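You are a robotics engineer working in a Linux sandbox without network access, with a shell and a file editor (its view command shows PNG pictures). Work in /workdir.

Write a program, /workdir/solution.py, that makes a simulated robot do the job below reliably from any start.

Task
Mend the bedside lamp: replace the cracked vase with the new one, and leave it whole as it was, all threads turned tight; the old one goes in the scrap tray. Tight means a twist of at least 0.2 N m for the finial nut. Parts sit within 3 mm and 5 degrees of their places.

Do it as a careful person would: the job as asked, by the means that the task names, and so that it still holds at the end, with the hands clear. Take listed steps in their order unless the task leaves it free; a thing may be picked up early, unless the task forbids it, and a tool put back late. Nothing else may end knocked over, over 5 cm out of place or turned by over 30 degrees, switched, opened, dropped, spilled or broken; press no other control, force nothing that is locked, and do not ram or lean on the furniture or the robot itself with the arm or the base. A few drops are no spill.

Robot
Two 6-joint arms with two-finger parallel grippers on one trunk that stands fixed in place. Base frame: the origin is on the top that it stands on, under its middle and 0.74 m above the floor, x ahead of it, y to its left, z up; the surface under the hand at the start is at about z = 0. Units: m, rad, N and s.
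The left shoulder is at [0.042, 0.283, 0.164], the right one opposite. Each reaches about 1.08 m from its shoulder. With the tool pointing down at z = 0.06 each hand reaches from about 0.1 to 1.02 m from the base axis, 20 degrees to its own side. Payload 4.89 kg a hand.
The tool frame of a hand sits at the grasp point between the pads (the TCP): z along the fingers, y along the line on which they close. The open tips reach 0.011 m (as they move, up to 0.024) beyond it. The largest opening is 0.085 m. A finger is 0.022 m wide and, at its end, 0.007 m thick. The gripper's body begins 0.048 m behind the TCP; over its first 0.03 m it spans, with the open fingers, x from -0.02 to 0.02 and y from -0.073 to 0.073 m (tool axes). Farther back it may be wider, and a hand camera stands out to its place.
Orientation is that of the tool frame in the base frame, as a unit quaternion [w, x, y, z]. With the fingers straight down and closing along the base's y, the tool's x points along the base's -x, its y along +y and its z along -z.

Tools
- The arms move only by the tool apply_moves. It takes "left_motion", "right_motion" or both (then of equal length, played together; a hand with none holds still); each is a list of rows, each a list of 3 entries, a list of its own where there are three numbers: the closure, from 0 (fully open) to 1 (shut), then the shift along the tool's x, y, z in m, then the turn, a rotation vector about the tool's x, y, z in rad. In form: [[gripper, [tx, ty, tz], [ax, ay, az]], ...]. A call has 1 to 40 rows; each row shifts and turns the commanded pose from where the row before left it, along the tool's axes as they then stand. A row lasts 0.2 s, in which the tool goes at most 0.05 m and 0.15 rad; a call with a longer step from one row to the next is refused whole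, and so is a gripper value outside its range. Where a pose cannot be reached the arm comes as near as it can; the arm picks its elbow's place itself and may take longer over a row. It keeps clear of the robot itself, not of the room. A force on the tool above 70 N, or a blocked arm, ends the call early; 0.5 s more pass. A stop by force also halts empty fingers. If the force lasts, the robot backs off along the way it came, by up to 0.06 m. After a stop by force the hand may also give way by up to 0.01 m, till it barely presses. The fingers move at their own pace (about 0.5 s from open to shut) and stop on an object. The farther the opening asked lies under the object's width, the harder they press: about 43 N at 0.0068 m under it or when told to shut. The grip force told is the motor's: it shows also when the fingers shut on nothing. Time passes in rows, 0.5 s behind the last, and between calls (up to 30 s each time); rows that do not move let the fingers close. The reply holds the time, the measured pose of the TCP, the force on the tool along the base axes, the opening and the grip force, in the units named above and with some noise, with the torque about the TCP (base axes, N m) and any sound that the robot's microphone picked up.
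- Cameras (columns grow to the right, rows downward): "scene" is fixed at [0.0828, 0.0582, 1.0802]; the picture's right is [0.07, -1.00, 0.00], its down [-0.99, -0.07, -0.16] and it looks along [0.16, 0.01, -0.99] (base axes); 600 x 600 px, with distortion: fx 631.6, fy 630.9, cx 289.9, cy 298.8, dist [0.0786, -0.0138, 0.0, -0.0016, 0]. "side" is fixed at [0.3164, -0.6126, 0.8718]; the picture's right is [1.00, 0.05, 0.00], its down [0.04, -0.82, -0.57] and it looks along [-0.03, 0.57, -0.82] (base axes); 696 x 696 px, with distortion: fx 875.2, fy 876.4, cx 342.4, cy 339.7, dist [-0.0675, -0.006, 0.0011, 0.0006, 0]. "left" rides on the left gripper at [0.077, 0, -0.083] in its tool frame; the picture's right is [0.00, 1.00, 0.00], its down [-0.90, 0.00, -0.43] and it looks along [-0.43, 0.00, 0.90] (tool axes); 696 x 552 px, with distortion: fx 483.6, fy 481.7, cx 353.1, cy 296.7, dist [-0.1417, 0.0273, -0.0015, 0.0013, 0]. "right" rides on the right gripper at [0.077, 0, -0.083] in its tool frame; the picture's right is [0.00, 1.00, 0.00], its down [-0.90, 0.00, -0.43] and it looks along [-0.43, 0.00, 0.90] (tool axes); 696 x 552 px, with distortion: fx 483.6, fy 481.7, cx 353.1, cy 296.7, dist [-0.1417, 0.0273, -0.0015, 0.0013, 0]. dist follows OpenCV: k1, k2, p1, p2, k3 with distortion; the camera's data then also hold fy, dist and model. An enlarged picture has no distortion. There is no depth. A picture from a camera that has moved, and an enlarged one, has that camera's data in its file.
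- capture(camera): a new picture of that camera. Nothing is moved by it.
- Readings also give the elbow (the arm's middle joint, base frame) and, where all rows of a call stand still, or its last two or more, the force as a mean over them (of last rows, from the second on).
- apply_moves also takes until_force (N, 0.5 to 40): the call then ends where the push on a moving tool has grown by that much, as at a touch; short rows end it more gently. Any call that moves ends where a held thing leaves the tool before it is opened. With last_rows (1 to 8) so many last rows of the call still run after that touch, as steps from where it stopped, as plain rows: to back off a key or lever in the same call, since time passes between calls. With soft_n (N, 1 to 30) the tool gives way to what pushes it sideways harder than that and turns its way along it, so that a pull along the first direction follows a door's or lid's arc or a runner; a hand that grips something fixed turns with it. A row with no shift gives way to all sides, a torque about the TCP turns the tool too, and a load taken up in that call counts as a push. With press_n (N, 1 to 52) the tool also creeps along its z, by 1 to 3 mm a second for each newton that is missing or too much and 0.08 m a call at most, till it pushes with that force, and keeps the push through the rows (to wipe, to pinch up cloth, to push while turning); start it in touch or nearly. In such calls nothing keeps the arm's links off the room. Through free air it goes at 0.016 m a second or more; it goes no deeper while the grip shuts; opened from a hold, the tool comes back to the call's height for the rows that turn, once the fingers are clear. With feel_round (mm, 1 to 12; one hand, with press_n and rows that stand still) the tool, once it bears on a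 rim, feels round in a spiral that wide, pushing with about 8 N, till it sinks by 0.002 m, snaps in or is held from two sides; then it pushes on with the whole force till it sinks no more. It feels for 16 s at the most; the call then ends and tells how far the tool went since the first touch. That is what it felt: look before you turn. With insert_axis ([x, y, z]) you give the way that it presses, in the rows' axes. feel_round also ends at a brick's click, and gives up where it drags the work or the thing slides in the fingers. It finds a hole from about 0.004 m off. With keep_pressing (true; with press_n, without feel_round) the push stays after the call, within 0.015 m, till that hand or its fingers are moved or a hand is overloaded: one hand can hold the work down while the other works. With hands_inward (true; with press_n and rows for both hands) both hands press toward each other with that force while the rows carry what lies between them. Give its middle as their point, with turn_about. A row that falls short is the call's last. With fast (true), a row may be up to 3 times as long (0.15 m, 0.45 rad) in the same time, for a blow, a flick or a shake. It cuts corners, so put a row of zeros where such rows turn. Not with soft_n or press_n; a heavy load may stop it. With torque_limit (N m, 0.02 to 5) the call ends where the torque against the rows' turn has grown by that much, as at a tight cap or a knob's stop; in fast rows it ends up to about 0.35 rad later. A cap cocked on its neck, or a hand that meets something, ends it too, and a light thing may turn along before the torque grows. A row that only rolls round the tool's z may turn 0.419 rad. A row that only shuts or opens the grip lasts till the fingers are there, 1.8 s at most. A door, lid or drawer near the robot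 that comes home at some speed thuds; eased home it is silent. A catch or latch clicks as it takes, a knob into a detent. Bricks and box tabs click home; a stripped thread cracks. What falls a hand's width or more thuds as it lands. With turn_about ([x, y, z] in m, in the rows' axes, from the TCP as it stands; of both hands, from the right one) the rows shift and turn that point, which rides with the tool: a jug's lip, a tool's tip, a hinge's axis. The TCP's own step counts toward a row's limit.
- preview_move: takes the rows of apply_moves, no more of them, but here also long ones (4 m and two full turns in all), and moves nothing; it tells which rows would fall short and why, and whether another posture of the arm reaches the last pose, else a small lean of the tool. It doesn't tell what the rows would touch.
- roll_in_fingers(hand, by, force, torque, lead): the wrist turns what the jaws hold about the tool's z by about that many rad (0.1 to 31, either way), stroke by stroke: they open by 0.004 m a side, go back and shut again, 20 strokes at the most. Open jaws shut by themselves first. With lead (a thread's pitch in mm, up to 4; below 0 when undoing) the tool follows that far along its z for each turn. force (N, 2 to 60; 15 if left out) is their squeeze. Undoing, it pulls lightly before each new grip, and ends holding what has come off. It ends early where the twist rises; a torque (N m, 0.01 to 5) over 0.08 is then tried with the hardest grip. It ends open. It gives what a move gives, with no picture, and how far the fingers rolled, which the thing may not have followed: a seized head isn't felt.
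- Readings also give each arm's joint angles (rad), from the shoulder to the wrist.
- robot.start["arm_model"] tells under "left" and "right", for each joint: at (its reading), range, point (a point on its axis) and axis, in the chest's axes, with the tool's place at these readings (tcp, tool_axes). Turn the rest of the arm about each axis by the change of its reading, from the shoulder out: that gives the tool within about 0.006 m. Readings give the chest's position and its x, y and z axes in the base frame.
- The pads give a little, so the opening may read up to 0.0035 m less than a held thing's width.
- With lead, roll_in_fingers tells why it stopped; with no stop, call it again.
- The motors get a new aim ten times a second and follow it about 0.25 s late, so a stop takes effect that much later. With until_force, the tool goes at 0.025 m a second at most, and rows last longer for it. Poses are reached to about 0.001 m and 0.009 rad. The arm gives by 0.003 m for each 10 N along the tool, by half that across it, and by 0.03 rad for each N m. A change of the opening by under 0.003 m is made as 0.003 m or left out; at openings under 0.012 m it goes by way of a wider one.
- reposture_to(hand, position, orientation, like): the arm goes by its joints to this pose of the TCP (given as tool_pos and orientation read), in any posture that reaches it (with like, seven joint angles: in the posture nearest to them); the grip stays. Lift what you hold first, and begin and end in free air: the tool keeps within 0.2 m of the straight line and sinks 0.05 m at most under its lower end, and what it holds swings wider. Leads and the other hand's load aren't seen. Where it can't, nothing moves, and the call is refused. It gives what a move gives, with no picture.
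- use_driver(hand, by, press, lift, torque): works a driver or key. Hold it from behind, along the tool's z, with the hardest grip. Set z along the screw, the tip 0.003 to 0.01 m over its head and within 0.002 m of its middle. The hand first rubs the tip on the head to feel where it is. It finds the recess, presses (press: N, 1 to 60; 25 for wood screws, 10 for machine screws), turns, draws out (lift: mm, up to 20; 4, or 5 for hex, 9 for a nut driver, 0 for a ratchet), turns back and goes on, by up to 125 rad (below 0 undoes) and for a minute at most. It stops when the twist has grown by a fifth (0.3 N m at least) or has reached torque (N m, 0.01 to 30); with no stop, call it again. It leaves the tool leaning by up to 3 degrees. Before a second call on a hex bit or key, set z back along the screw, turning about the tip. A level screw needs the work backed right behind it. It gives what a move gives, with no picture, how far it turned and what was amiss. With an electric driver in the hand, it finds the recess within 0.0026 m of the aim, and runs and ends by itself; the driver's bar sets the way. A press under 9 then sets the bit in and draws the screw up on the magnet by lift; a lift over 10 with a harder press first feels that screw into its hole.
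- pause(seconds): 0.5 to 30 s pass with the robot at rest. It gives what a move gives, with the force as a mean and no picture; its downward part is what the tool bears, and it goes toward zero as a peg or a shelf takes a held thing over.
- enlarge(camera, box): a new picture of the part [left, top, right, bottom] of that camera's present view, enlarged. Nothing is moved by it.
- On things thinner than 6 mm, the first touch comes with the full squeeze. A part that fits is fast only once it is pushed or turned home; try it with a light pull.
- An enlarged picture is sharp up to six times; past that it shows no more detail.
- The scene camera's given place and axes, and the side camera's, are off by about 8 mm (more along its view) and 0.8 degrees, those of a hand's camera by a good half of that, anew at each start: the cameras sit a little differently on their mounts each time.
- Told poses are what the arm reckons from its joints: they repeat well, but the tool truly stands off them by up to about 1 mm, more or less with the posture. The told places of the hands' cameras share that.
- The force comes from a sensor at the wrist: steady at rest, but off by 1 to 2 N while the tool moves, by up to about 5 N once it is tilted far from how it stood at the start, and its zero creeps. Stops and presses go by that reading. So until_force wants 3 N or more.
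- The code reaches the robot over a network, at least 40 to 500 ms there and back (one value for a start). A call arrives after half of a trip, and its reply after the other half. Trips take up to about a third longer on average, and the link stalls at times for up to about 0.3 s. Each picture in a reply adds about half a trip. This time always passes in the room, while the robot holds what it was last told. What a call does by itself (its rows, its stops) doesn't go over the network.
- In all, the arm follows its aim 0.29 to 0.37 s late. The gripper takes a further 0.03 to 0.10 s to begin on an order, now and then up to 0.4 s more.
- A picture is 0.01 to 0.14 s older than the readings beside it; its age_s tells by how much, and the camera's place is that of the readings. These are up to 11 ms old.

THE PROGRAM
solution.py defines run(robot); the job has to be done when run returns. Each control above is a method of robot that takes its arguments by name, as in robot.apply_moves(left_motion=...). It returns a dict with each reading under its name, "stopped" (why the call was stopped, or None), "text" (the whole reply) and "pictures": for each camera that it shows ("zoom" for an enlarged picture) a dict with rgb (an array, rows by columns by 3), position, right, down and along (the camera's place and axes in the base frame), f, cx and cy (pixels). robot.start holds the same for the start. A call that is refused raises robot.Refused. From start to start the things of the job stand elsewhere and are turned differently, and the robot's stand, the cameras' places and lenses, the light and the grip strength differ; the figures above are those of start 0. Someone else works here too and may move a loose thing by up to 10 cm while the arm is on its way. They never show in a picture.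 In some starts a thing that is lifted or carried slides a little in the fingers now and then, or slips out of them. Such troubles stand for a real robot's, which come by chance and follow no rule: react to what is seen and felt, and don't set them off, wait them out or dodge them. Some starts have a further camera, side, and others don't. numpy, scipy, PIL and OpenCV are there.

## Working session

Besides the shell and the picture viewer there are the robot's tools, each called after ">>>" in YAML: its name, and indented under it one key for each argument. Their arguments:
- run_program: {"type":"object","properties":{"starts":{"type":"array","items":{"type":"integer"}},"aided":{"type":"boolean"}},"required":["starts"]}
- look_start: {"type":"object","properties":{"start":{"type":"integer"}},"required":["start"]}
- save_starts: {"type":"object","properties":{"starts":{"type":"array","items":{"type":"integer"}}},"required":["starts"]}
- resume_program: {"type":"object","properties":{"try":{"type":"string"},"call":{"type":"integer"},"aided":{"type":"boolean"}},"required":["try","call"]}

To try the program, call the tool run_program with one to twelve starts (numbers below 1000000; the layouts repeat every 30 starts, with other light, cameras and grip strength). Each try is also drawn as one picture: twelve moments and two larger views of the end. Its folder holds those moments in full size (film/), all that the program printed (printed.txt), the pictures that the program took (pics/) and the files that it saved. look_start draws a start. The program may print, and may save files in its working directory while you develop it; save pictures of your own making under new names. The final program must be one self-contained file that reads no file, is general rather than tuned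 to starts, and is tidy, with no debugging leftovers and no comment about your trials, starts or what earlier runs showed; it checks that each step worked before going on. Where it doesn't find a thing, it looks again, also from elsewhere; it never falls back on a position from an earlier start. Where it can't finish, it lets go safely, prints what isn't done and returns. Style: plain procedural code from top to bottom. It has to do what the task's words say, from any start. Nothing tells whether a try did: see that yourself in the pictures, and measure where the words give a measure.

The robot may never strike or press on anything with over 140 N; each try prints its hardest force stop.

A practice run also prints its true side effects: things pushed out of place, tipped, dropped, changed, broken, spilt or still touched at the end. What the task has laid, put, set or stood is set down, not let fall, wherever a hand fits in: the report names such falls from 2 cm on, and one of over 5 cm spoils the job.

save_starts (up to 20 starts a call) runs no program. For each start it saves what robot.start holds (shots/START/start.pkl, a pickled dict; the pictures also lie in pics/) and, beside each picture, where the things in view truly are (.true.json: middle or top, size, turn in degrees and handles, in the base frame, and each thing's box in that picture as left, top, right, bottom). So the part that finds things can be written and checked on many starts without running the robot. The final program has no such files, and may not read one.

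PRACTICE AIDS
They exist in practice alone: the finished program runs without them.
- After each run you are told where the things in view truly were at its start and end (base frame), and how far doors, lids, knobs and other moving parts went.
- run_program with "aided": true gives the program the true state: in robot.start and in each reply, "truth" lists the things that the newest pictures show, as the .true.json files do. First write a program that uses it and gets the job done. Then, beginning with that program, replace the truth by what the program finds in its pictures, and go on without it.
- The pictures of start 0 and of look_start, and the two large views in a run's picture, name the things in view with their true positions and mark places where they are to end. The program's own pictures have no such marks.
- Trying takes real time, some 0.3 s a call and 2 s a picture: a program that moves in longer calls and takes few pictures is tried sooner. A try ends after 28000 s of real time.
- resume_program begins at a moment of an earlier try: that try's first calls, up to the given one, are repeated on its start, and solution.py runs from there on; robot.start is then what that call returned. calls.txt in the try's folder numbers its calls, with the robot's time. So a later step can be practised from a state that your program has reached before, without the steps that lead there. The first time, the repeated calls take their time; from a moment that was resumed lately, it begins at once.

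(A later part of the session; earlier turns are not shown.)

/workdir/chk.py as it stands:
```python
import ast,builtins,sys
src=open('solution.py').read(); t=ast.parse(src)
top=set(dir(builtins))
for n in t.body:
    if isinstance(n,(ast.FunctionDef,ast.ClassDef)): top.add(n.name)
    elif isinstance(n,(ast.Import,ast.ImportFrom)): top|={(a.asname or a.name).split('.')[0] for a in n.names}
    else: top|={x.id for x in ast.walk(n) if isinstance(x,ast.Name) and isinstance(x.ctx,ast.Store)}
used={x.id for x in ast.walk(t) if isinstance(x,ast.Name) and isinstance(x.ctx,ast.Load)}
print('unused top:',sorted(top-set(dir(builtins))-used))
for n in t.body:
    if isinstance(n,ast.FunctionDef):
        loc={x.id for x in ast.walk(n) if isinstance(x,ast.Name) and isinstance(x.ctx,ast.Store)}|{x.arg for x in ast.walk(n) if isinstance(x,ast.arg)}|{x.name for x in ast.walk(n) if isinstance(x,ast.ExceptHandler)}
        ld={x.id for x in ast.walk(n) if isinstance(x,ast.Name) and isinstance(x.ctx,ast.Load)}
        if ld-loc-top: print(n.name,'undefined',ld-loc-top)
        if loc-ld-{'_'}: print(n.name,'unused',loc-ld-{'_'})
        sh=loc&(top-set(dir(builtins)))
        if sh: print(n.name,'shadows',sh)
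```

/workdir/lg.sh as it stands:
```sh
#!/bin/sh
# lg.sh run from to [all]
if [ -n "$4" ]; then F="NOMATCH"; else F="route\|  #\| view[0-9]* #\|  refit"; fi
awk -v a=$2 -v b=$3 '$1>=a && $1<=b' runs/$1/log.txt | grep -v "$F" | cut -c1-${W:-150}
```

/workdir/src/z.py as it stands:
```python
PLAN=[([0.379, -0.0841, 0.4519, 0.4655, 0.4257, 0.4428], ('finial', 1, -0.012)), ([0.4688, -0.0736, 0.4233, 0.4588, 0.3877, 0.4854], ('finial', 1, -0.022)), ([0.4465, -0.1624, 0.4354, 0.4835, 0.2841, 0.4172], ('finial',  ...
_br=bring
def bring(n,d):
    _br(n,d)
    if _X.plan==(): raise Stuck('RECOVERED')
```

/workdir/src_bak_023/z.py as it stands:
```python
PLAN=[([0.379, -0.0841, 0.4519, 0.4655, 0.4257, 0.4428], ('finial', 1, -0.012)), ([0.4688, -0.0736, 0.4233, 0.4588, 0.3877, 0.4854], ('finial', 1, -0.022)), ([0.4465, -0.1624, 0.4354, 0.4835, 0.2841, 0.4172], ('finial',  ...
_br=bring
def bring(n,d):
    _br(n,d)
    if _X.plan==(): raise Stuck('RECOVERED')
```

>>> run_program:
  starts: [120,121,122,123,124,125,126,127,128,129,130,131]
  aided: true

```text
start 120: the program ran to its end; ended at 652 s after 362 calls; force stops 0; side effects: none; picture: runs/025_start120/film.png
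truly, at the start (base frame, m): new vase middle [0.213, 0.116, 0.043], turned 1.0 degrees; opal diffuser middle [0.325, 0.05, 0.158], turned -90.0 degrees; pleated bedside shade middle [0.325, 0.05, 0.161], turned -90.0 degrees; finial nut middle [0.325, 0.05, 0.224], turned -90.0 degrees; cracked vase middle [0.325, 0.05, 0.067], turned -90.0 degrees; old scrap top [0.353, -0.22, 0.004], turned -113.0 degrees; scrap tray middle [0.353, -0.22, 0.015], turned -113.0 degrees; leaflet middle [0.611, 0.026, 0.133], turned -92.0 degrees
truly, at the end (base frame, m): new vase middle [0.325, 0.051, 0.067], turned -24.0 degrees; brass vase cap middle [0.325, 0.051, 0.116], turned -87.0 degrees; opal diffuser middle [0.325, 0.05, 0.158], turned -89.0 degrees; pleated bedside shade middle [0.325, 0.051, 0.161], turned -90.0 degrees; finial nut middle [0.325, 0.05, 0.224], turned 54.0 degrees; cracked vase middle [0.353, -0.22, 0.047], turned 156.0 degrees; old scrap top [0.353, -0.22, 0.004], turned -113.0 degrees; weighted lamp foot middle [0.325, 0.05, 0.109], turned -90.0 degrees; leaflet middle [0.611, 0.026, 0.133], turned -92.0 degrees
The lamp is mended and the cracked vase is in the scrap tray.
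cpu 59 peck3:new TTrue

start 121: the program ran to its end; ended at 632 s after 375 calls; force stops 0; side effects: none; picture: runs/025_start121/film.png
truly, at the start (base frame, m): new vase middle [0.284, 0.235, 0.043], turned -161.0 degrees; opal diffuser middle [0.325, 0.0, 0.158], turned -90.0 degrees; pleated bedside shade middle [0.325, 0.0, 0.161], turned -90.0 degrees; finial nut middle [0.325, 0.0, 0.224], turned -90.0 degrees; cracked vase middle [0.325, 0.0, 0.067], turned -90.0 degrees; old scrap top [0.386, -0.319, 0.004], turned -113.0 degrees; leaflet middle [0.534, 0.086, 0.133], turned -89.0 degrees; scrap tray middle [0.386, -0.319, 0.015], turned -113.0 degrees
truly, at the end (base frame, m): new vase middle [0.325, 0.0, 0.067], turned -153.0 degrees; brass vase cap middle [0.325, 0.0, 0.116], turned -90.0 degrees; opal diffuser middle [0.326, 0.0, 0.158], turned -90.0 degrees; pleated bedside shade middle [0.326, 0.0, 0.161], turned -88.0 degrees; finial nut middle [0.325, 0.0, 0.224], turned 62.0 degrees; cracked vase middle [0.387, -0.318, 0.047], turned 118.0 degrees; old scrap top [0.386, -0.319, 0.004], turned -113.0 degrees; weighted lamp foot middle [0.325, 0.0, 0.109], turned -90.0 degrees; leaflet middle [0.534, 0.086, 0.133], turned -89.0 degrees
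The lamp is mended and the cracked vase is in the scrap tray.
cpu 75 restage:('new vase',)@265 slid:new vase@298 TTrue

start 122: the program ran to its end; ended at 750 s after 387 calls; force stops 0; side effects: none; picture: runs/025_start122/film.png
truly, at the start (base frame, m): new vase middle [0.041, 0.115, 0.043], turned 47.0 degrees; opal diffuser middle [0.225, 0.05, 0.158], turned -90.0 degrees; pleated bedside shade middle [0.225, 0.05, 0.161], turned -90.0 degrees; finial nut middle [0.225, 0.05, 0.224], turned -90.0 degrees; cracked vase middle [0.225, 0.05, 0.067], turned -90.0 degrees; old scrap top [0.307, -0.263, 0.004], turned -85.0 degrees; leaflet middle [0.499, 0.112, 0.133], turned -95.0 degrees
truly, at the end (base frame, m): new vase middle [0.225, 0.051, 0.067], turned -78.0 degrees; brass vase cap middle [0.226, 0.05, 0.116], turned -87.0 degrees; opal diffuser middle [0.226, 0.05, 0.158], turned -90.0 degrees; pleated bedside shade middle [0.225, 0.05, 0.161], turned -91.0 degrees; finial nut middle [0.225, 0.05, 0.224], turned 51.0 degrees; cracked vase middle [0.308, -0.262, 0.047], turned 129.0 degrees; old scrap top [0.307, -0.263, 0.004], turned -85.0 degrees; weighted lamp foot middle [0.225, 0.05, 0.109], turned -90.0 degrees; leaflet middle [0.499, 0.112, 0.133], turned -95.0 degrees
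The lamp is mended and the cracked vase is in the scrap tray.
cpu 75 peck4:new moved:cap@413 seen_in_place-no:cap@413 peck1:sha TTrue

start 123: the program ran to its end; ended at 648 s after 344 calls; force stops 0; side effects: none; picture: runs/025_start123/film.png
truly, at the start (base frame, m): new vase middle [0.328, 0.209, 0.043], turned -178.0 degrees; brass vase cap middle [0.275, 0.1, 0.116], turned -90.0 degrees; opal diffuser middle [0.275, 0.1, 0.158], turned -90.0 degrees; pleated bedside shade middle [0.275, 0.1, 0.161], turned -90.0 degrees; finial nut middle [0.275, 0.1, 0.224], turned -90.0 degrees; cracked vase middle [0.275, 0.1, 0.067], turned -90.0 degrees; old scrap top [0.385, -0.217, 0.004], turned -86.0 degrees; leaflet middle [0.534, 0.121, 0.133], turned -91.0 degrees
truly, at the end (base frame, m): new vase middle [0.275, 0.101, 0.067], turned 134.0 degrees; brass vase cap middle [0.275, 0.101, 0.116], turned -89.0 degrees; opal diffuser middle [0.276, 0.101, 0.158], turned -77.0 degrees; pleated bedside shade middle [0.276, 0.101, 0.161], turned -90.0 degrees; finial nut middle [0.275, 0.101, 0.224], turned 61.0 degrees; cracked vase middle [0.388, -0.215, 0.047], turned 171.0 degrees; old scrap top [0.385, -0.217, 0.004], turned -86.0 degrees; weighted lamp foot middle [0.275, 0.101, 0.109], turned -90.0 degrees; leaflet middle [0.534, 0.121, 0.133], turned -91.0 degrees
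The lamp is mended and the cracked vase is in the scrap tray.
cpu 55 peck4:dif TTrue

start 124: the program ran to its end; ended at 602 s after 398 calls; force stops 0; side effects: none; picture: runs/025_start124/film.png
truly, at the start (base frame, m): new vase middle [0.243, 0.144, 0.043], turned 172.0 degrees; brass vase cap middle [0.325, 0.0, 0.116], turned -90.0 degrees; opal diffuser middle [0.325, 0.0, 0.158], turned -90.0 degrees; pleated bedside shade middle [0.325, 0.0, 0.161], turned -90.0 degrees; finial nut middle [0.325, 0.0, 0.224], turned -90.0 degrees; cracked vase middle [0.325, 0.0, 0.067], turned -90.0 degrees; old scrap top [0.377, -0.208, 0.004], turned -125.0 degrees; leaflet middle [0.618, -0.032, 0.133], turned -93.0 degrees; scrap tray middle [0.377, -0.208, 0.015], turned -125.0 degrees
truly, at the end (base frame, m): new vase middle [0.324, 0.0, 0.067], turned -169.0 degrees; brass vase cap middle [0.326, 0.0, 0.116], turned -33.0 degrees; opal diffuser middle [0.325, 0.0, 0.158], turned -91.0 degrees; pleated bedside shade middle [0.325, 0.0, 0.161], turned -90.0 degrees; finial nut middle [0.325, 0.0, 0.224], turned 59.0 degrees; cracked vase middle [0.377, -0.206, 0.047], turned 149.0 degrees; old scrap top [0.377, -0.208, 0.004], turned -125.0 degrees; weighted lamp foot middle [0.325, 0.0, 0.109], turned -90.0 degrees; leaflet middle [0.618, -0.032, 0.133], turned -93.0 degrees; scrap tray middle [0.377, -0.208, 0.015], turned -125.0 degrees
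The lamp is mended and the cracked vase is in the scrap tray.
cpu 60 moved:cap@303 seen_in_place-no:cap@303 peck6:cap peck1:dif TTrue

start 125: the program ran to its end; ended at 651 s after 379 calls; force stops 0; side effects: none; picture: runs/025_start125/film.png
truly, at the start (base frame, m): new vase middle [0.143, 0.214, 0.043], turned 141.0 degrees; brass vase cap middle [0.275, 0.1, 0.116], turned -90.0 degrees; opal diffuser middle [0.275, 0.1, 0.158], turned -90.0 degrees; pleated bedside shade middle [0.275, 0.1, 0.161], turned -90.0 degrees; finial nut middle [0.275, 0.1, 0.224], turned -90.0 degrees; cracked vase middle [0.275, 0.1, 0.067], turned -90.0 degrees; old scrap top [0.4, -0.23, 0.004], turned -92.0 degrees; leaflet middle [0.586, 0.089, 0.133], turned -88.0 degrees
truly, at the end (base frame, m): new vase middle [0.275, 0.1, 0.067], turned 101.0 degrees; brass vase cap middle [0.275, 0.1, 0.116], turned -79.0 degrees; opal diffuser middle [0.275, 0.1, 0.158], turned -88.0 degrees; pleated bedside shade middle [0.275, 0.1, 0.161], turned -90.0 degrees; finial nut middle [0.275, 0.1, 0.224], turned 70.0 degrees; cracked vase middle [0.4, -0.232, 0.047], turned 168.0 degrees; old scrap top [0.4, -0.23, 0.004], turned -92.0 degrees; weighted lamp foot middle [0.275, 0.1, 0.109], turned -90.0 degrees; leaflet middle [0.586, 0.089, 0.133], turned -88.0 degrees
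The lamp is mended and the cracked vase is in the scrap tray.
cpu 59 peck5:cap TTrue

start 126: the program ran to its end; ended at 579 s after 350 calls; force stops 0; side effects: none; picture: runs/025_start126/film.png
truly, at the start (base frame, m): new vase middle [0.076, 0.212, 0.043], turned -114.0 degrees; opal diffuser middle [0.325, 0.1, 0.158], turned -90.0 degrees; pleated bedside shade middle [0.325, 0.1, 0.161], turned -90.0 degrees; finial nut middle [0.325, 0.1, 0.224], turned -90.0 degrees; old scrap top [0.388, -0.121, 0.004], turned -97.0 degrees; scrap tray middle [0.388, -0.121, 0.015], turned -97.0 degrees; leaflet middle [0.63, 0.014, 0.133], turned -84.0 degrees; weighted lamp foot middle [0.325, 0.1, 0.109], turned -90.0 degrees
truly, at the end (base frame, m): new vase middle [0.324, 0.1, 0.067], turned -175.0 degrees; brass vase cap middle [0.325, 0.101, 0.116], turned -88.0 degrees; opal diffuser middle [0.325, 0.099, 0.158], turned -137.0 degrees; pleated bedside shade middle [0.325, 0.1, 0.161], turned -91.0 degrees; finial nut middle [0.325, 0.1, 0.224], turned 34.0 degrees; cracked vase middle [0.388, -0.12, 0.047], turned -159.0 degrees; old scrap top [0.388, -0.121, 0.004], turned -97.0 degrees; weighted lamp foot middle [0.325, 0.1, 0.109], turned -90.0 degrees; leaflet middle [0.63, 0.014, 0.133], turned -84.0 degrees; scrap tray middle [0.388, -0.121, 0.015], turned -97.0 degrees
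The lamp is mended and the cracked vase is in the scrap tray.
cpu 62 TTrue

start 127: the program ran to its end; ended at 630 s after 349 calls; force stops 0; side effects: none; picture: runs/025_start127/film.png
truly, at the start (base frame, m): new vase middle [0.106, 0.134, 0.043], turned -151.0 degrees; brass vase cap middle [0.275, 0.1, 0.116], turned -90.0 degrees; opal diffuser middle [0.275, 0.1, 0.158], turned -90.0 degrees; pleated bedside shade middle [0.275, 0.1, 0.161], turned -90.0 degrees; finial nut middle [0.275, 0.1, 0.224], turned -90.0 degrees; cracked vase middle [0.275, 0.1, 0.067], turned -90.0 degrees; old scrap top [0.258, -0.11, 0.004], turned -91.0 degrees; leaflet middle [0.531, 0.052, 0.133], turned -78.0 degrees
truly, at the end (base frame, m): new vase middle [0.274, 0.1, 0.067], turned 168.0 degrees; brass vase cap middle [0.274, 0.101, 0.116], turned -89.0 degrees; opal diffuser middle [0.274, 0.101, 0.158], turned -90.0 degrees; pleated bedside shade middle [0.274, 0.101, 0.161], turned -92.0 degrees; finial nut middle [0.275, 0.1, 0.224], turned 51.0 degrees; cracked vase middle [0.259, -0.108, 0.047], turned -142.0 degrees; old scrap top [0.258, -0.11, 0.004], turned -91.0 degrees; weighted lamp foot middle [0.275, 0.1, 0.109], turned -90.0 degrees; leaflet middle [0.531, 0.052, 0.133], turned -78.0 degrees; scrap tray middle [0.258, -0.11, 0.015], turned -91.0 degrees
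The lamp is mended and the cracked vase is in the scrap tray.
cpu 82 peck1:cap TTrue

start 128: the program ran to its end; ended at 682 s after 351 calls; force stops 0; side effects: none; picture: runs/025_start128/film.png
truly, at the start (base frame, m): new vase middle [0.204, 0.221, 0.043], turned -32.0 degrees; opal diffuser middle [0.275, 0.1, 0.158], turned -90.0 degrees; pleated bedside shade middle [0.275, 0.1, 0.161], turned -90.0 degrees; finial nut middle [0.275, 0.1, 0.224], turned -90.0 degrees; cracked vase middle [0.275, 0.1, 0.067], turned -90.0 degrees; old scrap top [0.228, -0.107, 0.004], turned -121.0 degrees; leaflet middle [0.592, 0.18, 0.133], turned -88.0 degrees
truly, at the end (base frame, m): new vase middle [0.275, 0.101, 0.067], turned -43.0 degrees; brass vase cap middle [0.275, 0.101, 0.116], turned -89.0 degrees; opal diffuser middle [0.275, 0.1, 0.158], turned -90.0 degrees; pleated bedside shade middle [0.276, 0.1, 0.161], turned -91.0 degrees; finial nut middle [0.275, 0.1, 0.224], turned 54.0 degrees; cracked vase middle [0.229, -0.107, 0.047], turned -12.0 degrees; old scrap top [0.228, -0.107, 0.004], turned -121.0 degrees; weighted lamp foot middle [0.275, 0.1, 0.109], turned -90.0 degrees; scrap tray middle [0.228, -0.107, 0.015], turned -121.0 degrees; leaflet middle [0.592, 0.18, 0.133], turned -88.0 degrees
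The lamp is mended and the cracked vase is in the scrap tray.
cpu 71 TTrue

start 129: the program ran to its end; ended at 636 s after 355 calls; force stops 0; side effects: none; picture: runs/025_start129/film.png
truly, at the start (base frame, m): new vase middle [0.134, 0.016, 0.043], turned 42.0 degrees; brass vase cap middle [0.325, 0.0, 0.116], turned -90.0 degrees; opal diffuser middle [0.325, 0.0, 0.158], turned -90.0 degrees; pleated bedside shade middle [0.325, 0.0, 0.161], turned -90.0 degrees; finial nut middle [0.325, 0.0, 0.224], turned -90.0 degrees; cracked vase middle [0.325, 0.0, 0.067], turned -90.0 degrees; old scrap top [0.465, -0.339, 0.004], turned -59.0 degrees; leaflet middle [0.561, -0.004, 0.133], turned -86.0 degrees; weighted lamp foot middle [0.325, 0.0, 0.109], turned -90.0 degrees
truly, at the end (base frame, m): new vase middle [0.325, 0.0, 0.067], turned -1.0 degrees; brass vase cap middle [0.325, 0.0, 0.116], turned -80.0 degrees; opal diffuser middle [0.325, 0.0, 0.158], turned -90.0 degrees; pleated bedside shade middle [0.325, 0.0, 0.161], turned -90.0 degrees; finial nut middle [0.325, 0.0, 0.224], turned 63.0 degrees; cracked vase middle [0.466, -0.339, 0.047], turned -106.0 degrees; old scrap top [0.465, -0.339, 0.004], turned -59.0 degrees; weighted lamp foot middle [0.325, 0.0, 0.109], turned -90.0 degrees; leaflet middle [0.561, -0.004, 0.133], turned -86.0 degrees
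The lamp is mended and the cracked vase is in the scrap tray.
cpu 61 peck1:sha TTrue

start 130: the program ran to its end; ended at 767 s after 470 calls; force stops 0; side effects: none; picture: runs/025_start130/film.png
truly, at the start (base frame, m): new vase middle [0.278, 0.301, 0.043], turned 132.0 degrees; opal diffuser middle [0.325, 0.1, 0.158], turned -90.0 degrees; pleated bedside shade middle [0.325, 0.1, 0.161], turned -90.0 degrees; finial nut middle [0.325, 0.1, 0.224], turned -90.0 degrees; cracked vase middle [0.325, 0.1, 0.067], turned -90.0 degrees; old scrap top [0.327, -0.165, 0.004], turned -63.0 degrees; leaflet middle [0.603, 0.047, 0.133], turned -85.0 degrees; scrap tray middle [0.327, -0.165, 0.015], turned -63.0 degrees; weighted lamp foot middle [0.325, 0.1, 0.109], turned -90.0 degrees
truly, at the end (base frame, m): new vase middle [0.325, 0.1, 0.067], turned 119.0 degrees; brass vase cap middle [0.325, 0.1, 0.116], turned -83.0 degrees; opal diffuser middle [0.325, 0.1, 0.158], turned -88.0 degrees; pleated bedside shade middle [0.325, 0.1, 0.161], turned -90.0 degrees; finial nut middle [0.325, 0.1, 0.224], turned 64.0 degrees; cracked vase middle [0.329, -0.163, 0.047], turned 174.0 degrees; old scrap top [0.327, -0.165, 0.004], turned -63.0 degrees; weighted lamp foot middle [0.325, 0.1, 0.109], turned -90.0 degrees; leaflet middle [0.603, 0.047, 0.133], turned -85.0 degrees
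The lamp is mended and the cracked vase is in the scrap tray.
cpu 78 heard:thud@130 set_aside-no:finial@130 give_up_hold:finial@130 moved:finial@132 restage:('finial',)@170 call_in_left:()@170 restage:('finial',)@203 set_aside-no:finial@238 restage:('finial',)@256 peck6:cap TTrue

start 131: the program ran to its end; ended at 567 s after 353 calls; force stops 0; side effects: none; picture: runs/025_start131/film.png
truly, at the start (base frame, m): new vase middle [0.081, 0.197, 0.043], turned 154.0 degrees; opal diffuser middle [0.275, 0.1, 0.158], turned -90.0 degrees; pleated bedside shade middle [0.275, 0.1, 0.161], turned -90.0 degrees; finial nut middle [0.275, 0.1, 0.224], turned -90.0 degrees; cracked vase middle [0.275, 0.1, 0.067], turned -90.0 degrees; old scrap top [0.395, -0.23, 0.004], turned -88.0 degrees; leaflet middle [0.562, 0.097, 0.133], turned -82.0 degrees
truly, at the end (base frame, m): new vase middle [0.276, 0.101, 0.067], turned 99.0 degrees; brass vase cap middle [0.276, 0.101, 0.116], turned -89.0 degrees; opal diffuser middle [0.276, 0.1, 0.158], turned -91.0 degrees; pleated bedside shade middle [0.275, 0.101, 0.161], turned -91.0 degrees; finial nut middle [0.275, 0.1, 0.224], turned 54.0 degrees; cracked vase middle [0.395, -0.229, 0.047], turned 169.0 degrees; old scrap top [0.395, -0.23, 0.004], turned -88.0 degrees; weighted lamp foot middle [0.275, 0.1, 0.109], turned -90.0 degrees; leaflet middle [0.562, 0.097, 0.133], turned -82.0 degrees
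The lamp is mended and the cracked vase is in the scrap tray.
cpu 56 TTrue
```

```bash
cd /workdir && ls runs | tail -3 && python3 chk.py; cat src/drop.py src/stop.txt mkdrop.py; W=150 ./lg.sh 025_start130 120 300
```

```text
025_start129
025_start130
025_start131
unused top: ['_evidence']
work_through unused {None}
_wrap undefined {'w'}
run unused {None}

# ================= development only: provoked drops
_play=play; _close=close_on; _X=SimpleNamespace(n={},gone=0,plan=None)
def close_on(hand,name,pose):
    _X.n[name]=_X.n.get(name,0)+1; _X.gone=0; _X.from_=now.things[name][0]; return _close(hand,name,pose)
def play(hand,rows,**o):
    if _X.plan is None:
        _X.plan=min(PLAN,key=lambda e:np.linalg.norm(np.array(e[0])-(now.robot.start['right_tool_pos']+now.robot.start['left_tool_pos'])))[1]
    if now.held and _X.plan and _X.plan[:2]==(now.held,_X.n[now.held]) and not o and now.grip[hand]==1.0:
        pose=tool_frame(hand); h=held_pose(hand)[0]; last=0
        for k,r in enumerate(rows):
            pose=chained(pose,(np.array(r[1]),rot(r[2]))); d=chained(pose,now.hold)[0]-_X.from_
            if (np.linalg.norm(d) if _X.plan[2]>0 else np.linalg.norm(d[:2]))>abs(_X.plan[2]):
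                g=closure(now.reading[hand+'_grip_width']+0.012); _X.plan=()
                rest=(rows[k:]+[[1,STILL,STILL]]*4)
                _play(hand,rows[:k]+[[g,*r[1:]] for r in rest[:2]]+[[1.0,STILL,STILL]]*3); _D.ev.append('DROP:%s@%d'%(now.held,now.reading['time'])); _log('!! DROP')
                now.reading['stopped']='the held thing left the tool'; return False
    return _play(hand,rows,**o)
_br=bring
def bring(n,d):
    _br(n,d)
    if _X.plan==(): raise Stuck('RECOVERED')
import pickle,sys,os
plan=eval(sys.argv[1]); out=[]
for s,p in plan.items():
    st=pickle.load(open('shots/%d/start.pkl'%s,'rb')); out.append((list(st['right_tool_pos'])+list(st['left_tool_pos']),p))
open('src/z.py','w').write('PLAN=%r\n'%out+(sys.argv[2] if len(sys.argv)>2 else '')+'\n'); os.system('./mk.sh debug.py drop.py z.py'); print(len({tuple(o[0]) for o in out}),len(out))
 122.5    on_thread  -> False
 126.9  still_held right -> True err [-0.2, -0.6, 0.6] tilt 0
 126.9  > set_aside finial
 130.6  set_aside  -> False
 130.6  > give_up_hold right
 132.4   !! MOVED finial [0.135, 0.096, 0.014] -> [0.058, 0.075, 0.014] tilt 84
 136.6  > locate right finial
 138.8   recognise finial (view12) -> ([0.0526, 0.0883, 0.0135],ax[0.37, -0.93, 0.0])
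 138.8   inspect right finial -> None err [0.2, -0.6, -0.5] tilt 84
 142.4   recognise finial (view13) -> ([0.0531, 0.0895, 0.0135],ax[0.21, -0.98, 0.0])
 142.4   inspect right finial -> None err [-1.7, -0.1, -0.5] tilt 84
 153.4   recognise finial (view14,view15,view16) -> ([0.0545, 0.0895, 0.0135],ax[0.33, -0.94, 0.0])
 153.4   inspect right finial -> None err [1.5, 0.3, -0.5] tilt 84
 170.9   recognise finial (view17,view18,view19,..4) -> ([0.0508, 0.089, 0.0135],ax[0.41, -0.91, 0.0])
 170.9   inspect right finial -> None err [-1.1, 0.3, -0.5] tilt 84
 170.9  locate  -> None err [-1.1, 0.3, -0.5] tilt 84
 170.9  > restage right finial None
 170.9  > call_in_left 
 194.5  > locate left finial
 198.8   recognise finial (view23) -> ([0.0528, 0.0902, 0.0135],ax[0.15, -0.99, 0.0])
 203.3   recognise finial (view23,view24) -> ([0.0538, 0.0888, 0.008],ax[0.2, -0.97, 0.13])
 203.3   inspect left finial -> view23 err [-1.1, -1.3, -4.1] tilt 84
 203.3  locate  -> view23 err [-1.1, -1.3, -4.1] tilt 84
 203.3  > restage left finial view23
 206.8   approach left ([0.0552, 0.0804, 0.027, -1.3184, 0.25],[0.0567, 0.0804, 0.027, -1.842, 0.25],[0.058, 0.0796, 0.027, -2.3656, 0.25],..10) -> [0
 206.8   seen_in_place finial (view23,view25) -> True err [-1.1, -1.7, -4.1] tilt 84
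 211.2   seen_in_place finial (view23,view25,view26) -> True err [-1.0, -1.8, -4.1] tilt 84
 218.2   still_held left -> True err [1.2, -0.7, -4.0] tilt 86
 218.2   > set_aside finial left
 230.7    still_held left -> True err [1.4, -0.1, -3.1] tilt 93
 236.3    lower left 0.030 -> True
 238.9   set_aside  -> False
 238.9  restage  -> False
 250.0  > locate right finial
 253.1   recognise finial (view29) -> ([0.5026, -0.3713, 0.0135],ax[0.88, -0.48, 0.0])
 256.6   recognise finial (view29,view30) -> ([0.5026, -0.3718, 0.0135],ax[0.89, -0.45, 0.0])
 256.6   inspect right finial -> view29 err [0.3, 0.4, -0.5] tilt 84
 256.6  locate  -> view29 err [0.3, 0.4, -0.5] tilt 84
 256.6  > restage right finial view29
 262.0   approach right ([0.5188, -0.3798, 0.0273, -0.4599, -0.6],[0.5127, -0.3768, 0.0255, 2.6817, 0.0],[0.5159, -0.3784, 0.0272, -0.4599, -0.3],..74
 262.0   seen_in_place finial (view29,view31) -> True err [-0.6, 0.6, -0.5] tilt 84
 266.4   seen_in_place finial (view29,view31,view32) -> True err [-0.6, 0.5, -0.5] tilt 84
 273.8   still_held right -> True err [-0.4, 0.1, 0.3] tilt 86
 273.8   > set_aside finial right
 280.2    still_held right -> True err [0.1, -0.0, 1.4] tilt 12
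 285.3    lower right 0.030 -> True
 288.4    seen_in_place finial (view35) -> True err [0.2, -0.0, 0.0] tilt 0
 288.4 > bring shade set_aside
 288.4  > take_from_rod shade
 291.6   approach right ([0.3251, 0.0999, 0.2215, 1.5795, 0.0],[0.3251, 0.0999, 0.2215, 0.5323, 0.0],[0.3251, 0.0999, 0.2215, 2.6267, 0.0],..6) -> [0.
 291.6     rod shade ev 0.87 match 0.91 dz 0.1
 291.6   on_rod shade view36 -> ([0.3249, 0.1, 0.1131],ax[0.0, 0.0, 1.0])
```

```bash
cd /workdir && cat src/stop.txt; python3 mkdrop.py "{0:('new vase',1,0.12),2:('new vase',1,0.24),3:('cap',2,0.12),4:('cap',2,0.26),5:('diffuser',2,0.1),6:('diffuser',2,0.24),7:('shade',2,0.12),8:('shade',2,0.32),9:('finial',2,0.12),11:('finial',2,0.25),12:('diffuser',1,-0.05),13:('shade',1,-0.12)}" "$(cat src/stop.txt)"
```

```text
_br=bring
def bring(n,d):
    _br(n,d)
    if _X.plan==(): raise Stuck('RECOVERED')
12 12
```

>>> run_program:
  starts: [0,2,3,4,5,6,7,8,9,11,12,13]
  aided: true

```text
start 0: the program ran to its end; ended at 358 s after 218 calls; force stops 0; side effects: none; picture: runs/026_start0/film.png
truly, at the start (base frame, m): new vase middle [0.213, 0.116, 0.043], turned 1.0 degrees; brass vase cap middle [0.325, 0.05, 0.116], turned -90.0 degrees; opal diffuser middle [0.325, 0.05, 0.158], turned -90.0 degrees; pleated bedside shade middle [0.325, 0.05, 0.161], turned -90.0 degrees; finial nut middle [0.325, 0.05, 0.224], turned -90.0 degrees; cracked vase middle [0.325, 0.05, 0.067], turned -90.0 degrees; old scrap top [0.353, -0.22, 0.004], turned -113.0 degrees; leaflet middle [0.611, 0.026, 0.133], turned -92.0 degrees; weighted lamp foot middle [0.325, 0.05, 0.109], turned -90.0 degrees
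truly, at the end (base frame, m): new vase middle [0.326, 0.05, 0.067], turned -30.0 degrees; brass vase cap middle [0.221, -0.061, 0.007], turned -18.0 degrees; opal diffuser middle [0.08, 0.139, 0.035], turned -27.0 degrees; pleated bedside shade middle [0.32, 0.279, 0.048], turned -90.0 degrees; finial nut middle [0.42, -0.079, 0.015], turned -138.0 degrees; cracked vase middle [0.354, -0.219, 0.047], turned 156.0 degrees; old scrap top [0.353, -0.22, 0.004], turned -113.0 degrees; weighted lamp foot middle [0.325, 0.05, 0.109], turned -90.0 degrees; leaflet middle [0.611, 0.026, 0.133], turned -92.0 degrees; scrap tray middle [0.353, -0.22, 0.015], turned -113.0 degrees
Stopped: RECOVERED
cpu 34 heard:thud@299 DROP:new vase@299 thread-no:new vase@299 give_up_hold:new vase@299 moved:new vase@354

start 2: the program ran to its end; ended at 449 s after 240 calls; force stops 0; side effects: none; picture: runs/026_start2/film.png
truly, at the start (base frame, m): new vase middle [0.041, 0.115, 0.043], turned 47.0 degrees; opal diffuser middle [0.225, 0.05, 0.158], turned -90.0 degrees; pleated bedside shade middle [0.225, 0.05, 0.161], turned -90.0 degrees; finial nut middle [0.225, 0.05, 0.224], turned -90.0 degrees; cracked vase middle [0.225, 0.05, 0.067], turned -90.0 degrees; old scrap top [0.307, -0.263, 0.004], turned -85.0 degrees; leaflet middle [0.499, 0.112, 0.133], turned -95.0 degrees
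truly, at the end (base frame, m): new vase middle [-0.011, 0.083, 0.026], turned 99.0 degrees; brass vase cap middle [0.34, 0.099, 0.007], turned -97.0 degrees; opal diffuser middle [0.32, -0.041, 0.035], turned -141.0 degrees; pleated bedside shade middle [0.301, 0.259, 0.048], turned -90.0 degrees; finial nut middle [0.18, 0.22, 0.015], turned -155.0 degrees; cracked vase middle [0.31, -0.264, 0.047], turned 128.0 degrees; old scrap top [0.307, -0.263, 0.004], turned -85.0 degrees
Stopped: the new vase is out of both hands' sight or reach
cpu 70 heard:thud@321 DROP:new vase@321 thread-no:new vase@321 give_up_hold:new vase@321 restage:('new vase',)@380 call_in_left:()@380 restage:('new vase',)@423

start 3: the program ran to its end; ended at 453 s after 271 calls; force stops 0; side effects: none; picture: runs/026_start3/film.png
truly, at the start (base frame, m): new vase middle [0.328, 0.209, 0.043], turned -178.0 degrees; opal diffuser middle [0.275, 0.1, 0.158], turned -90.0 degrees; pleated bedside shade middle [0.275, 0.1, 0.161], turned -90.0 degrees; finial nut middle [0.275, 0.1, 0.224], turned -90.0 degrees; cracked vase middle [0.275, 0.1, 0.067], turned -90.0 degrees; old scrap top [0.385, -0.217, 0.004], turned -86.0 degrees; leaflet middle [0.534, 0.121, 0.133], turned -91.0 degrees; scrap tray middle [0.385, -0.217, 0.015], turned -86.0 degrees
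truly, at the end (base frame, m): new vase middle [0.275, 0.1, 0.067], turned 135.0 degrees; brass vase cap middle [0.275, 0.1, 0.116], turned 29.0 degrees; opal diffuser middle [0.12, 0.08, 0.035], turned -41.0 degrees; pleated bedside shade middle [0.242, 0.34, 0.048], turned -90.0 degrees; finial nut middle [0.12, 0.2, 0.015], turned -123.0 degrees; cracked vase middle [0.386, -0.215, 0.047], turned 175.0 degrees; weighted lamp foot middle [0.275, 0.1, 0.109], turned -90.0 degrees; leaflet middle [0.534, 0.121, 0.133], turned -91.0 degrees
Stopped: RECOVERED
cpu 32 heard:thud@357 DROP:cap@357 thread-no:cap@357 give_up_hold:cap@357 peck6:cap

start 4: the program ran to its end; ended at 512 s after 312 calls; force stops 0; side effects: none; picture: runs/026_start4/film.png
truly, at the start (base frame, m): new vase middle [0.243, 0.144, 0.043], turned 172.0 degrees; brass vase cap middle [0.325, 0.0, 0.116], turned -90.0 degrees; opal diffuser middle [0.325, 0.0, 0.158], turned -90.0 degrees; pleated bedside shade middle [0.325, 0.0, 0.161], turned -90.0 degrees; finial nut middle [0.325, 0.0, 0.224], turned -90.0 degrees; cracked vase middle [0.325, 0.0, 0.067], turned -90.0 degrees; old scrap top [0.377, -0.208, 0.004], turned -125.0 degrees; leaflet middle [0.618, -0.032, 0.133], turned -93.0 degrees; scrap tray middle [0.377, -0.208, 0.015], turned -125.0 degrees; weighted lamp foot middle [0.325, 0.0, 0.109], turned -90.0 degrees
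truly, at the end (base frame, m): new vase middle [0.325, -0.001, 0.067], turned -169.0 degrees; brass vase cap middle [0.325, 0.0, 0.116], turned -83.0 degrees; opal diffuser middle [0.461, 0.0, 0.035], turned -65.0 degrees; pleated bedside shade middle [0.4, 0.181, 0.048], turned -30.0 degrees; finial nut middle [0.141, 0.061, 0.015], turned -131.0 degrees; cracked vase middle [0.378, -0.207, 0.047], turned 149.0 degrees; old scrap top [0.377, -0.208, 0.004], turned -125.0 degrees; weighted lamp foot middle [0.325, 0.0, 0.109], turned -90.0 degrees; scrap tray middle [0.377, -0.208, 0.015], turned -125.0 degrees; leaflet middle [0.618, -0.032, 0.133], turned -93.0 degrees
Stopped: RECOVERED
cpu 45 moved:new vase@333 heard:thud@364 DROP:cap@364 thread-no:cap@364 give_up_hold:cap@364 on_rod-no:cap@370 restage:('cap',)@379 restage:('cap',)@418 moved:cap@446 peck2:cap

start 5: the program ran to its end; ended at 534 s after 328 calls; force stops 0; side effects: none; picture: runs/026_start5/film.png
truly, at the start (base frame, m): new vase middle [0.143, 0.214, 0.043], turned 141.0 degrees; opal diffuser middle [0.275, 0.1, 0.158], turned -90.0 degrees; pleated bedside shade middle [0.275, 0.1, 0.161], turned -90.0 degrees; finial nut middle [0.275, 0.1, 0.224], turned -90.0 degrees; cracked vase middle [0.275, 0.1, 0.067], turned -90.0 degrees; old scrap top [0.4, -0.23, 0.004], turned -92.0 degrees; leaflet middle [0.586, 0.089, 0.133], turned -88.0 degrees; scrap tray middle [0.4, -0.23, 0.015], turned -92.0 degrees
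truly, at the end (base frame, m): new vase middle [0.275, 0.1, 0.067], turned 101.0 degrees; brass vase cap middle [0.275, 0.101, 0.116], turned -122.0 degrees; opal diffuser middle [0.275, 0.1, 0.158], turned 172.0 degrees; pleated bedside shade middle [0.32, 0.32, 0.048], turned -90.0 degrees; finial nut middle [0.36, -0.06, 0.015], turned -178.0 degrees; cracked vase middle [0.402, -0.231, 0.047], turned 169.0 degrees; old scrap top [0.4, -0.23, 0.004], turned -92.0 degrees; weighted lamp foot middle [0.275, 0.1, 0.109], turned -90.0 degrees; leaflet middle [0.586, 0.089, 0.133], turned -88.0 degrees
Stopped: RECOVERED
cpu 55 moved:cap@338 seen_in_place-no:cap@338 DROP:diffuser@419 thread-no:diffuser@419 give_up_hold:diffuser@419 restage:('diffuser',)@430 peck2:dif

start 6: the program ran to its end; ended at 538 s after 310 calls; force stops 0; side effects: none; picture: runs/026_start6/film.png
truly, at the start (base frame, m): new vase middle [0.076, 0.211, 0.043], turned -114.0 degrees; brass vase cap middle [0.325, 0.1, 0.116], turned -90.0 degrees; opal diffuser middle [0.325, 0.1, 0.158], turned -90.0 degrees; pleated bedside shade middle [0.325, 0.1, 0.161], turned -90.0 degrees; finial nut middle [0.325, 0.1, 0.224], turned -90.0 degrees; cracked vase middle [0.325, 0.1, 0.067], turned -90.0 degrees; old scrap top [0.388, -0.121, 0.004], turned -97.0 degrees; leaflet middle [0.63, 0.014, 0.133], turned -84.0 degrees
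truly, at the end (base frame, m): new vase middle [0.324, 0.1, 0.067], turned -174.0 degrees; brass vase cap middle [0.325, 0.101, 0.116], turned -89.0 degrees; opal diffuser middle [0.325, 0.101, 0.158], turned 54.0 degrees; pleated bedside shade middle [0.28, 0.32, 0.048], turned -90.0 degrees; finial nut middle [0.161, 0.019, 0.015], turned -143.0 degrees; cracked vase middle [0.388, -0.119, 0.047], turned -160.0 degrees; old scrap top [0.388, -0.122, 0.004], turned -97.0 degrees; weighted lamp foot middle [0.325, 0.1, 0.109], turned -90.0 degrees; scrap tray middle [0.388, -0.122, 0.015], turned -97.0 degrees; leaflet middle [0.63, 0.014, 0.133], turned -84.0 degrees
Stopped: RECOVERED
cpu 51 heard:thud@428 DROP:diffuser@428 thread-no:diffuser@428 give_up_hold:diffuser@428 restage:('diffuser',)@444

start 7: the program ran to its end; ended at 547 s after 343 calls; force stops 0; side effects: none; picture: runs/026_start7/film.png
truly, at the start (base frame, m): new vase middle [0.106, 0.134, 0.043], turned -151.0 degrees; brass vase cap middle [0.275, 0.1, 0.116], turned -90.0 degrees; opal diffuser middle [0.275, 0.1, 0.158], turned -90.0 degrees; pleated bedside shade middle [0.275, 0.1, 0.161], turned -90.0 degrees; finial nut middle [0.275, 0.1, 0.224], turned -90.0 degrees; cracked vase middle [0.275, 0.1, 0.067], turned -90.0 degrees; old scrap top [0.258, -0.11, 0.004], turned -91.0 degrees; leaflet middle [0.531, 0.052, 0.133], turned -78.0 degrees
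truly, at the end (base frame, m): new vase middle [0.275, 0.101, 0.067], turned 159.0 degrees; brass vase cap middle [0.275, 0.101, 0.116], turned -86.0 degrees; opal diffuser middle [0.274, 0.1, 0.158], turned -85.0 degrees; pleated bedside shade middle [0.275, 0.101, 0.161], turned -90.0 degrees; finial nut middle [0.38, 0.0, 0.015], turned -127.0 degrees; cracked vase middle [0.259, -0.109, 0.047], turned -153.0 degrees; old scrap top [0.258, -0.11, 0.004], turned -91.0 degrees; weighted lamp foot middle [0.275, 0.1, 0.109], turned -90.0 degrees; leaflet middle [0.532, 0.053, 0.133], turned -78.0 degrees; scrap tray middle [0.258, -0.11, 0.015], turned -91.0 degrees
Stopped: RECOVERED
cpu 94 give_up_hold:cap@200 peck2:cap heard:thud@487 DROP:shade@487 thread-no:shade@487 give_up_hold:shade@487

start 8: the program ran to its end; ended at 660 s after 371 calls; force stops 0; side effects: none; picture: runs/026_start8/film.png
truly, at the start (base frame, m): new vase middle [0.204, 0.221, 0.043], turned -32.0 degrees; brass vase cap middle [0.275, 0.1, 0.116], turned -90.0 degrees; opal diffuser middle [0.275, 0.1, 0.158], turned -90.0 degrees; pleated bedside shade middle [0.275, 0.1, 0.161], turned -90.0 degrees; finial nut middle [0.275, 0.1, 0.224], turned -90.0 degrees; cracked vase middle [0.275, 0.1, 0.067], turned -90.0 degrees; old scrap top [0.228, -0.107, 0.004], turned -121.0 degrees
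truly, at the end (base frame, m): new vase middle [0.275, 0.101, 0.067], turned -42.0 degrees; brass vase cap middle [0.275, 0.101, 0.116], turned -88.0 degrees; opal diffuser middle [0.274, 0.101, 0.158], turned -87.0 degrees; pleated bedside shade middle [0.275, 0.101, 0.161], turned -91.0 degrees; finial nut middle [0.346, -0.018, 0.015], turned -154.0 degrees; cracked vase middle [0.229, -0.106, 0.047], turned -12.0 degrees; weighted lamp foot middle [0.275, 0.1, 0.109], turned -90.0 degrees; scrap tray middle [0.228, -0.107, 0.015], turned -121.0 degrees; leaflet middle [0.592, 0.18, 0.133], turned -88.0 degrees
Stopped: RECOVERED
cpu 122 moved:finial@241 peck1:new peck1:cap heard:thud@500 DROP:shade@500 thread-no:shade@500 give_up_hold:shade@500 on_rod-no:shade@506 restage:('shade',)@532 peck1:sha

start 9: the program ran to its end; ended at 729 s after 417 calls; force stops 0; side effects: none; picture: runs/026_start9/film.png
truly, at the start (base frame, m): new vase middle [0.134, 0.016, 0.043], turned 42.0 degrees; brass vase cap middle [0.325, 0.0, 0.116], turned -90.0 degrees; opal diffuser middle [0.325, 0.0, 0.158], turned -90.0 degrees; pleated bedside shade middle [0.325, 0.0, 0.161], turned -90.0 degrees; finial nut middle [0.325, 0.0, 0.224], turned -90.0 degrees; cracked vase middle [0.325, 0.0, 0.067], turned -90.0 degrees; old scrap top [0.465, -0.339, 0.004], turned -59.0 degrees; leaflet middle [0.561, -0.004, 0.133], turned -86.0 degrees; scrap tray middle [0.465, -0.339, 0.015], turned -59.0 degrees; weighted lamp foot middle [0.325, 0.0, 0.109], turned -90.0 degrees
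truly, at the end (base frame, m): new vase middle [0.325, 0.0, 0.067], turned -2.0 degrees; brass vase cap middle [0.326, 0.0, 0.116], turned -80.0 degrees; opal diffuser middle [0.325, 0.0, 0.158], turned -92.0 degrees; pleated bedside shade middle [0.325, 0.0, 0.161], turned -92.0 degrees; finial nut middle [0.325, 0.0, 0.224], turned 178.0 degrees; cracked vase middle [0.467, -0.339, 0.047], turned -107.0 degrees; old scrap top [0.465, -0.339, 0.004], turned -59.0 degrees; weighted lamp foot middle [0.325, 0.0, 0.109], turned -90.0 degrees; leaflet middle [0.561, -0.004, 0.133], turned -86.0 degrees
Stopped: RECOVERED
cpu 67 peck1:cap heard:thud@532 DROP:finial@532 screw_on-no:finial@532 give_up_hold:finial@532 restage:('finial',)@544 slid:finial@573 TTrue

start 11: the program ran to its end; ended at 871 s after 512 calls; force stops 0; side effects: none; picture: runs/026_start11/film.png
truly, at the start (base frame, m): new vase middle [0.081, 0.197, 0.043], turned 154.0 degrees; brass vase cap middle [0.275, 0.1, 0.116], turned -90.0 degrees; opal diffuser middle [0.275, 0.1, 0.158], turned -90.0 degrees; pleated bedside shade middle [0.275, 0.1, 0.161], turned -90.0 degrees; finial nut middle [0.275, 0.1, 0.224], turned -90.0 degrees; cracked vase middle [0.275, 0.1, 0.067], turned -90.0 degrees; old scrap top [0.395, -0.23, 0.004], turned -88.0 degrees; leaflet middle [0.562, 0.097, 0.133], turned -82.0 degrees
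truly, at the end (base frame, m): new vase middle [0.276, 0.1, 0.067], turned 101.0 degrees; brass vase cap middle [0.275, 0.1, 0.116], turned -89.0 degrees; opal diffuser middle [0.275, 0.099, 0.158], turned -110.0 degrees; pleated bedside shade middle [0.276, 0.099, 0.161], turned -90.0 degrees; finial nut middle [0.275, 0.1, 0.224], turned 77.0 degrees; cracked vase middle [0.397, -0.231, 0.047], turned 168.0 degrees; old scrap top [0.395, -0.23, 0.004], turned -88.0 degrees; weighted lamp foot middle [0.275, 0.1, 0.109], turned -90.0 degrees; leaflet middle [0.562, 0.097, 0.133], turned -82.0 degrees
Stopped: RECOVERED
cpu 78 peck2:cap slid:diffuser@446 thread-no:diffuser@453 peck12:dif heard:thud@692 DROP:finial@692 screw_on-no:finial@692 give_up_hold:finial@692 restage:('finial',)@706 TTrue

start 12: the program ran to its end; ended at 278 s after 173 calls; force stops 0; side effects: none; picture: runs/026_start12/film.png
truly, at the start (base frame, m): new vase middle [0.178, 0.27, 0.043], turned -169.0 degrees; opal diffuser middle [0.325, 0.05, 0.158], turned -90.0 degrees; pleated bedside shade middle [0.325, 0.05, 0.161], turned -90.0 degrees; finial nut middle [0.325, 0.05, 0.224], turned -90.0 degrees; old scrap top [0.327, -0.291, 0.004], turned -116.0 degrees; leaflet middle [0.565, 0.012, 0.133], turned -82.0 degrees
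truly, at the end (base frame, m): new vase middle [0.178, 0.27, 0.043], turned -169.0 degrees; brass vase cap middle [0.325, 0.05, 0.116], turned -90.0 degrees; opal diffuser middle [0.162, 0.019, 0.035], turned 10.0 degrees; pleated bedside shade middle [0.541, -0.379, 0.048], turned -150.0 degrees; finial nut middle [0.381, -0.119, 0.015], turned -176.0 degrees; cracked vase middle [0.325, 0.05, 0.067], turned -90.0 degrees; old scrap top [0.327, -0.291, 0.004], turned -116.0 degrees; weighted lamp foot middle [0.325, 0.05, 0.109], turned -90.0 degrees
Stopped: RECOVERED
cpu 22 heard:thud@190 DROP:diffuser@190 set_aside-no:diffuser@190 give_up_hold:diffuser@190 on_rod-no:diffuser@194 restage:('diffuser',)@213 set_aside-no:diffuser@242 restage:('diffuser',)@247 moved:diffuser@273

start 13: the program ran to its end; ended at 216 s after 125 calls; force stops 0; side effects: none; picture: runs/026_start13/film.png
truly, at the start (base frame, m): new vase middle [0.26, 0.239, 0.043], turned 126.0 degrees; opal diffuser middle [0.275, 0.1, 0.158], turned -90.0 degrees; pleated bedside shade middle [0.275, 0.1, 0.161], turned -90.0 degrees; finial nut middle [0.275, 0.1, 0.224], turned -90.0 degrees; cracked vase middle [0.275, 0.1, 0.067], turned -90.0 degrees; old scrap top [0.39, -0.225, 0.004], turned -95.0 degrees; leaflet middle [0.535, 0.126, 0.133], turned -76.0 degrees; scrap tray middle [0.39, -0.225, 0.015], turned -95.0 degrees
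truly, at the end (base frame, m): new vase middle [0.171, 0.24, 0.026], turned 85.0 degrees; brass vase cap middle [0.275, 0.1, 0.116], turned -90.0 degrees; opal diffuser middle [0.275, 0.1, 0.158], turned -90.0 degrees; pleated bedside shade middle [0.006, 0.232, 0.048], turned -105.0 degrees; finial nut middle [0.12, 0.181, 0.015], turned -126.0 degrees; cracked vase middle [0.275, 0.1, 0.067], turned -90.0 degrees; old scrap top [0.39, -0.225, 0.004], turned -95.0 degrees
Stopped: RECOVERED
cpu 34 heard:thud@155 DROP:shade@155 set_aside-no:shade@155 give_up_hold:shade@155 restage:('shade',)@169 moved:shade@200 slid:shade@202 moved:new vase@206 moved:shade@212
```

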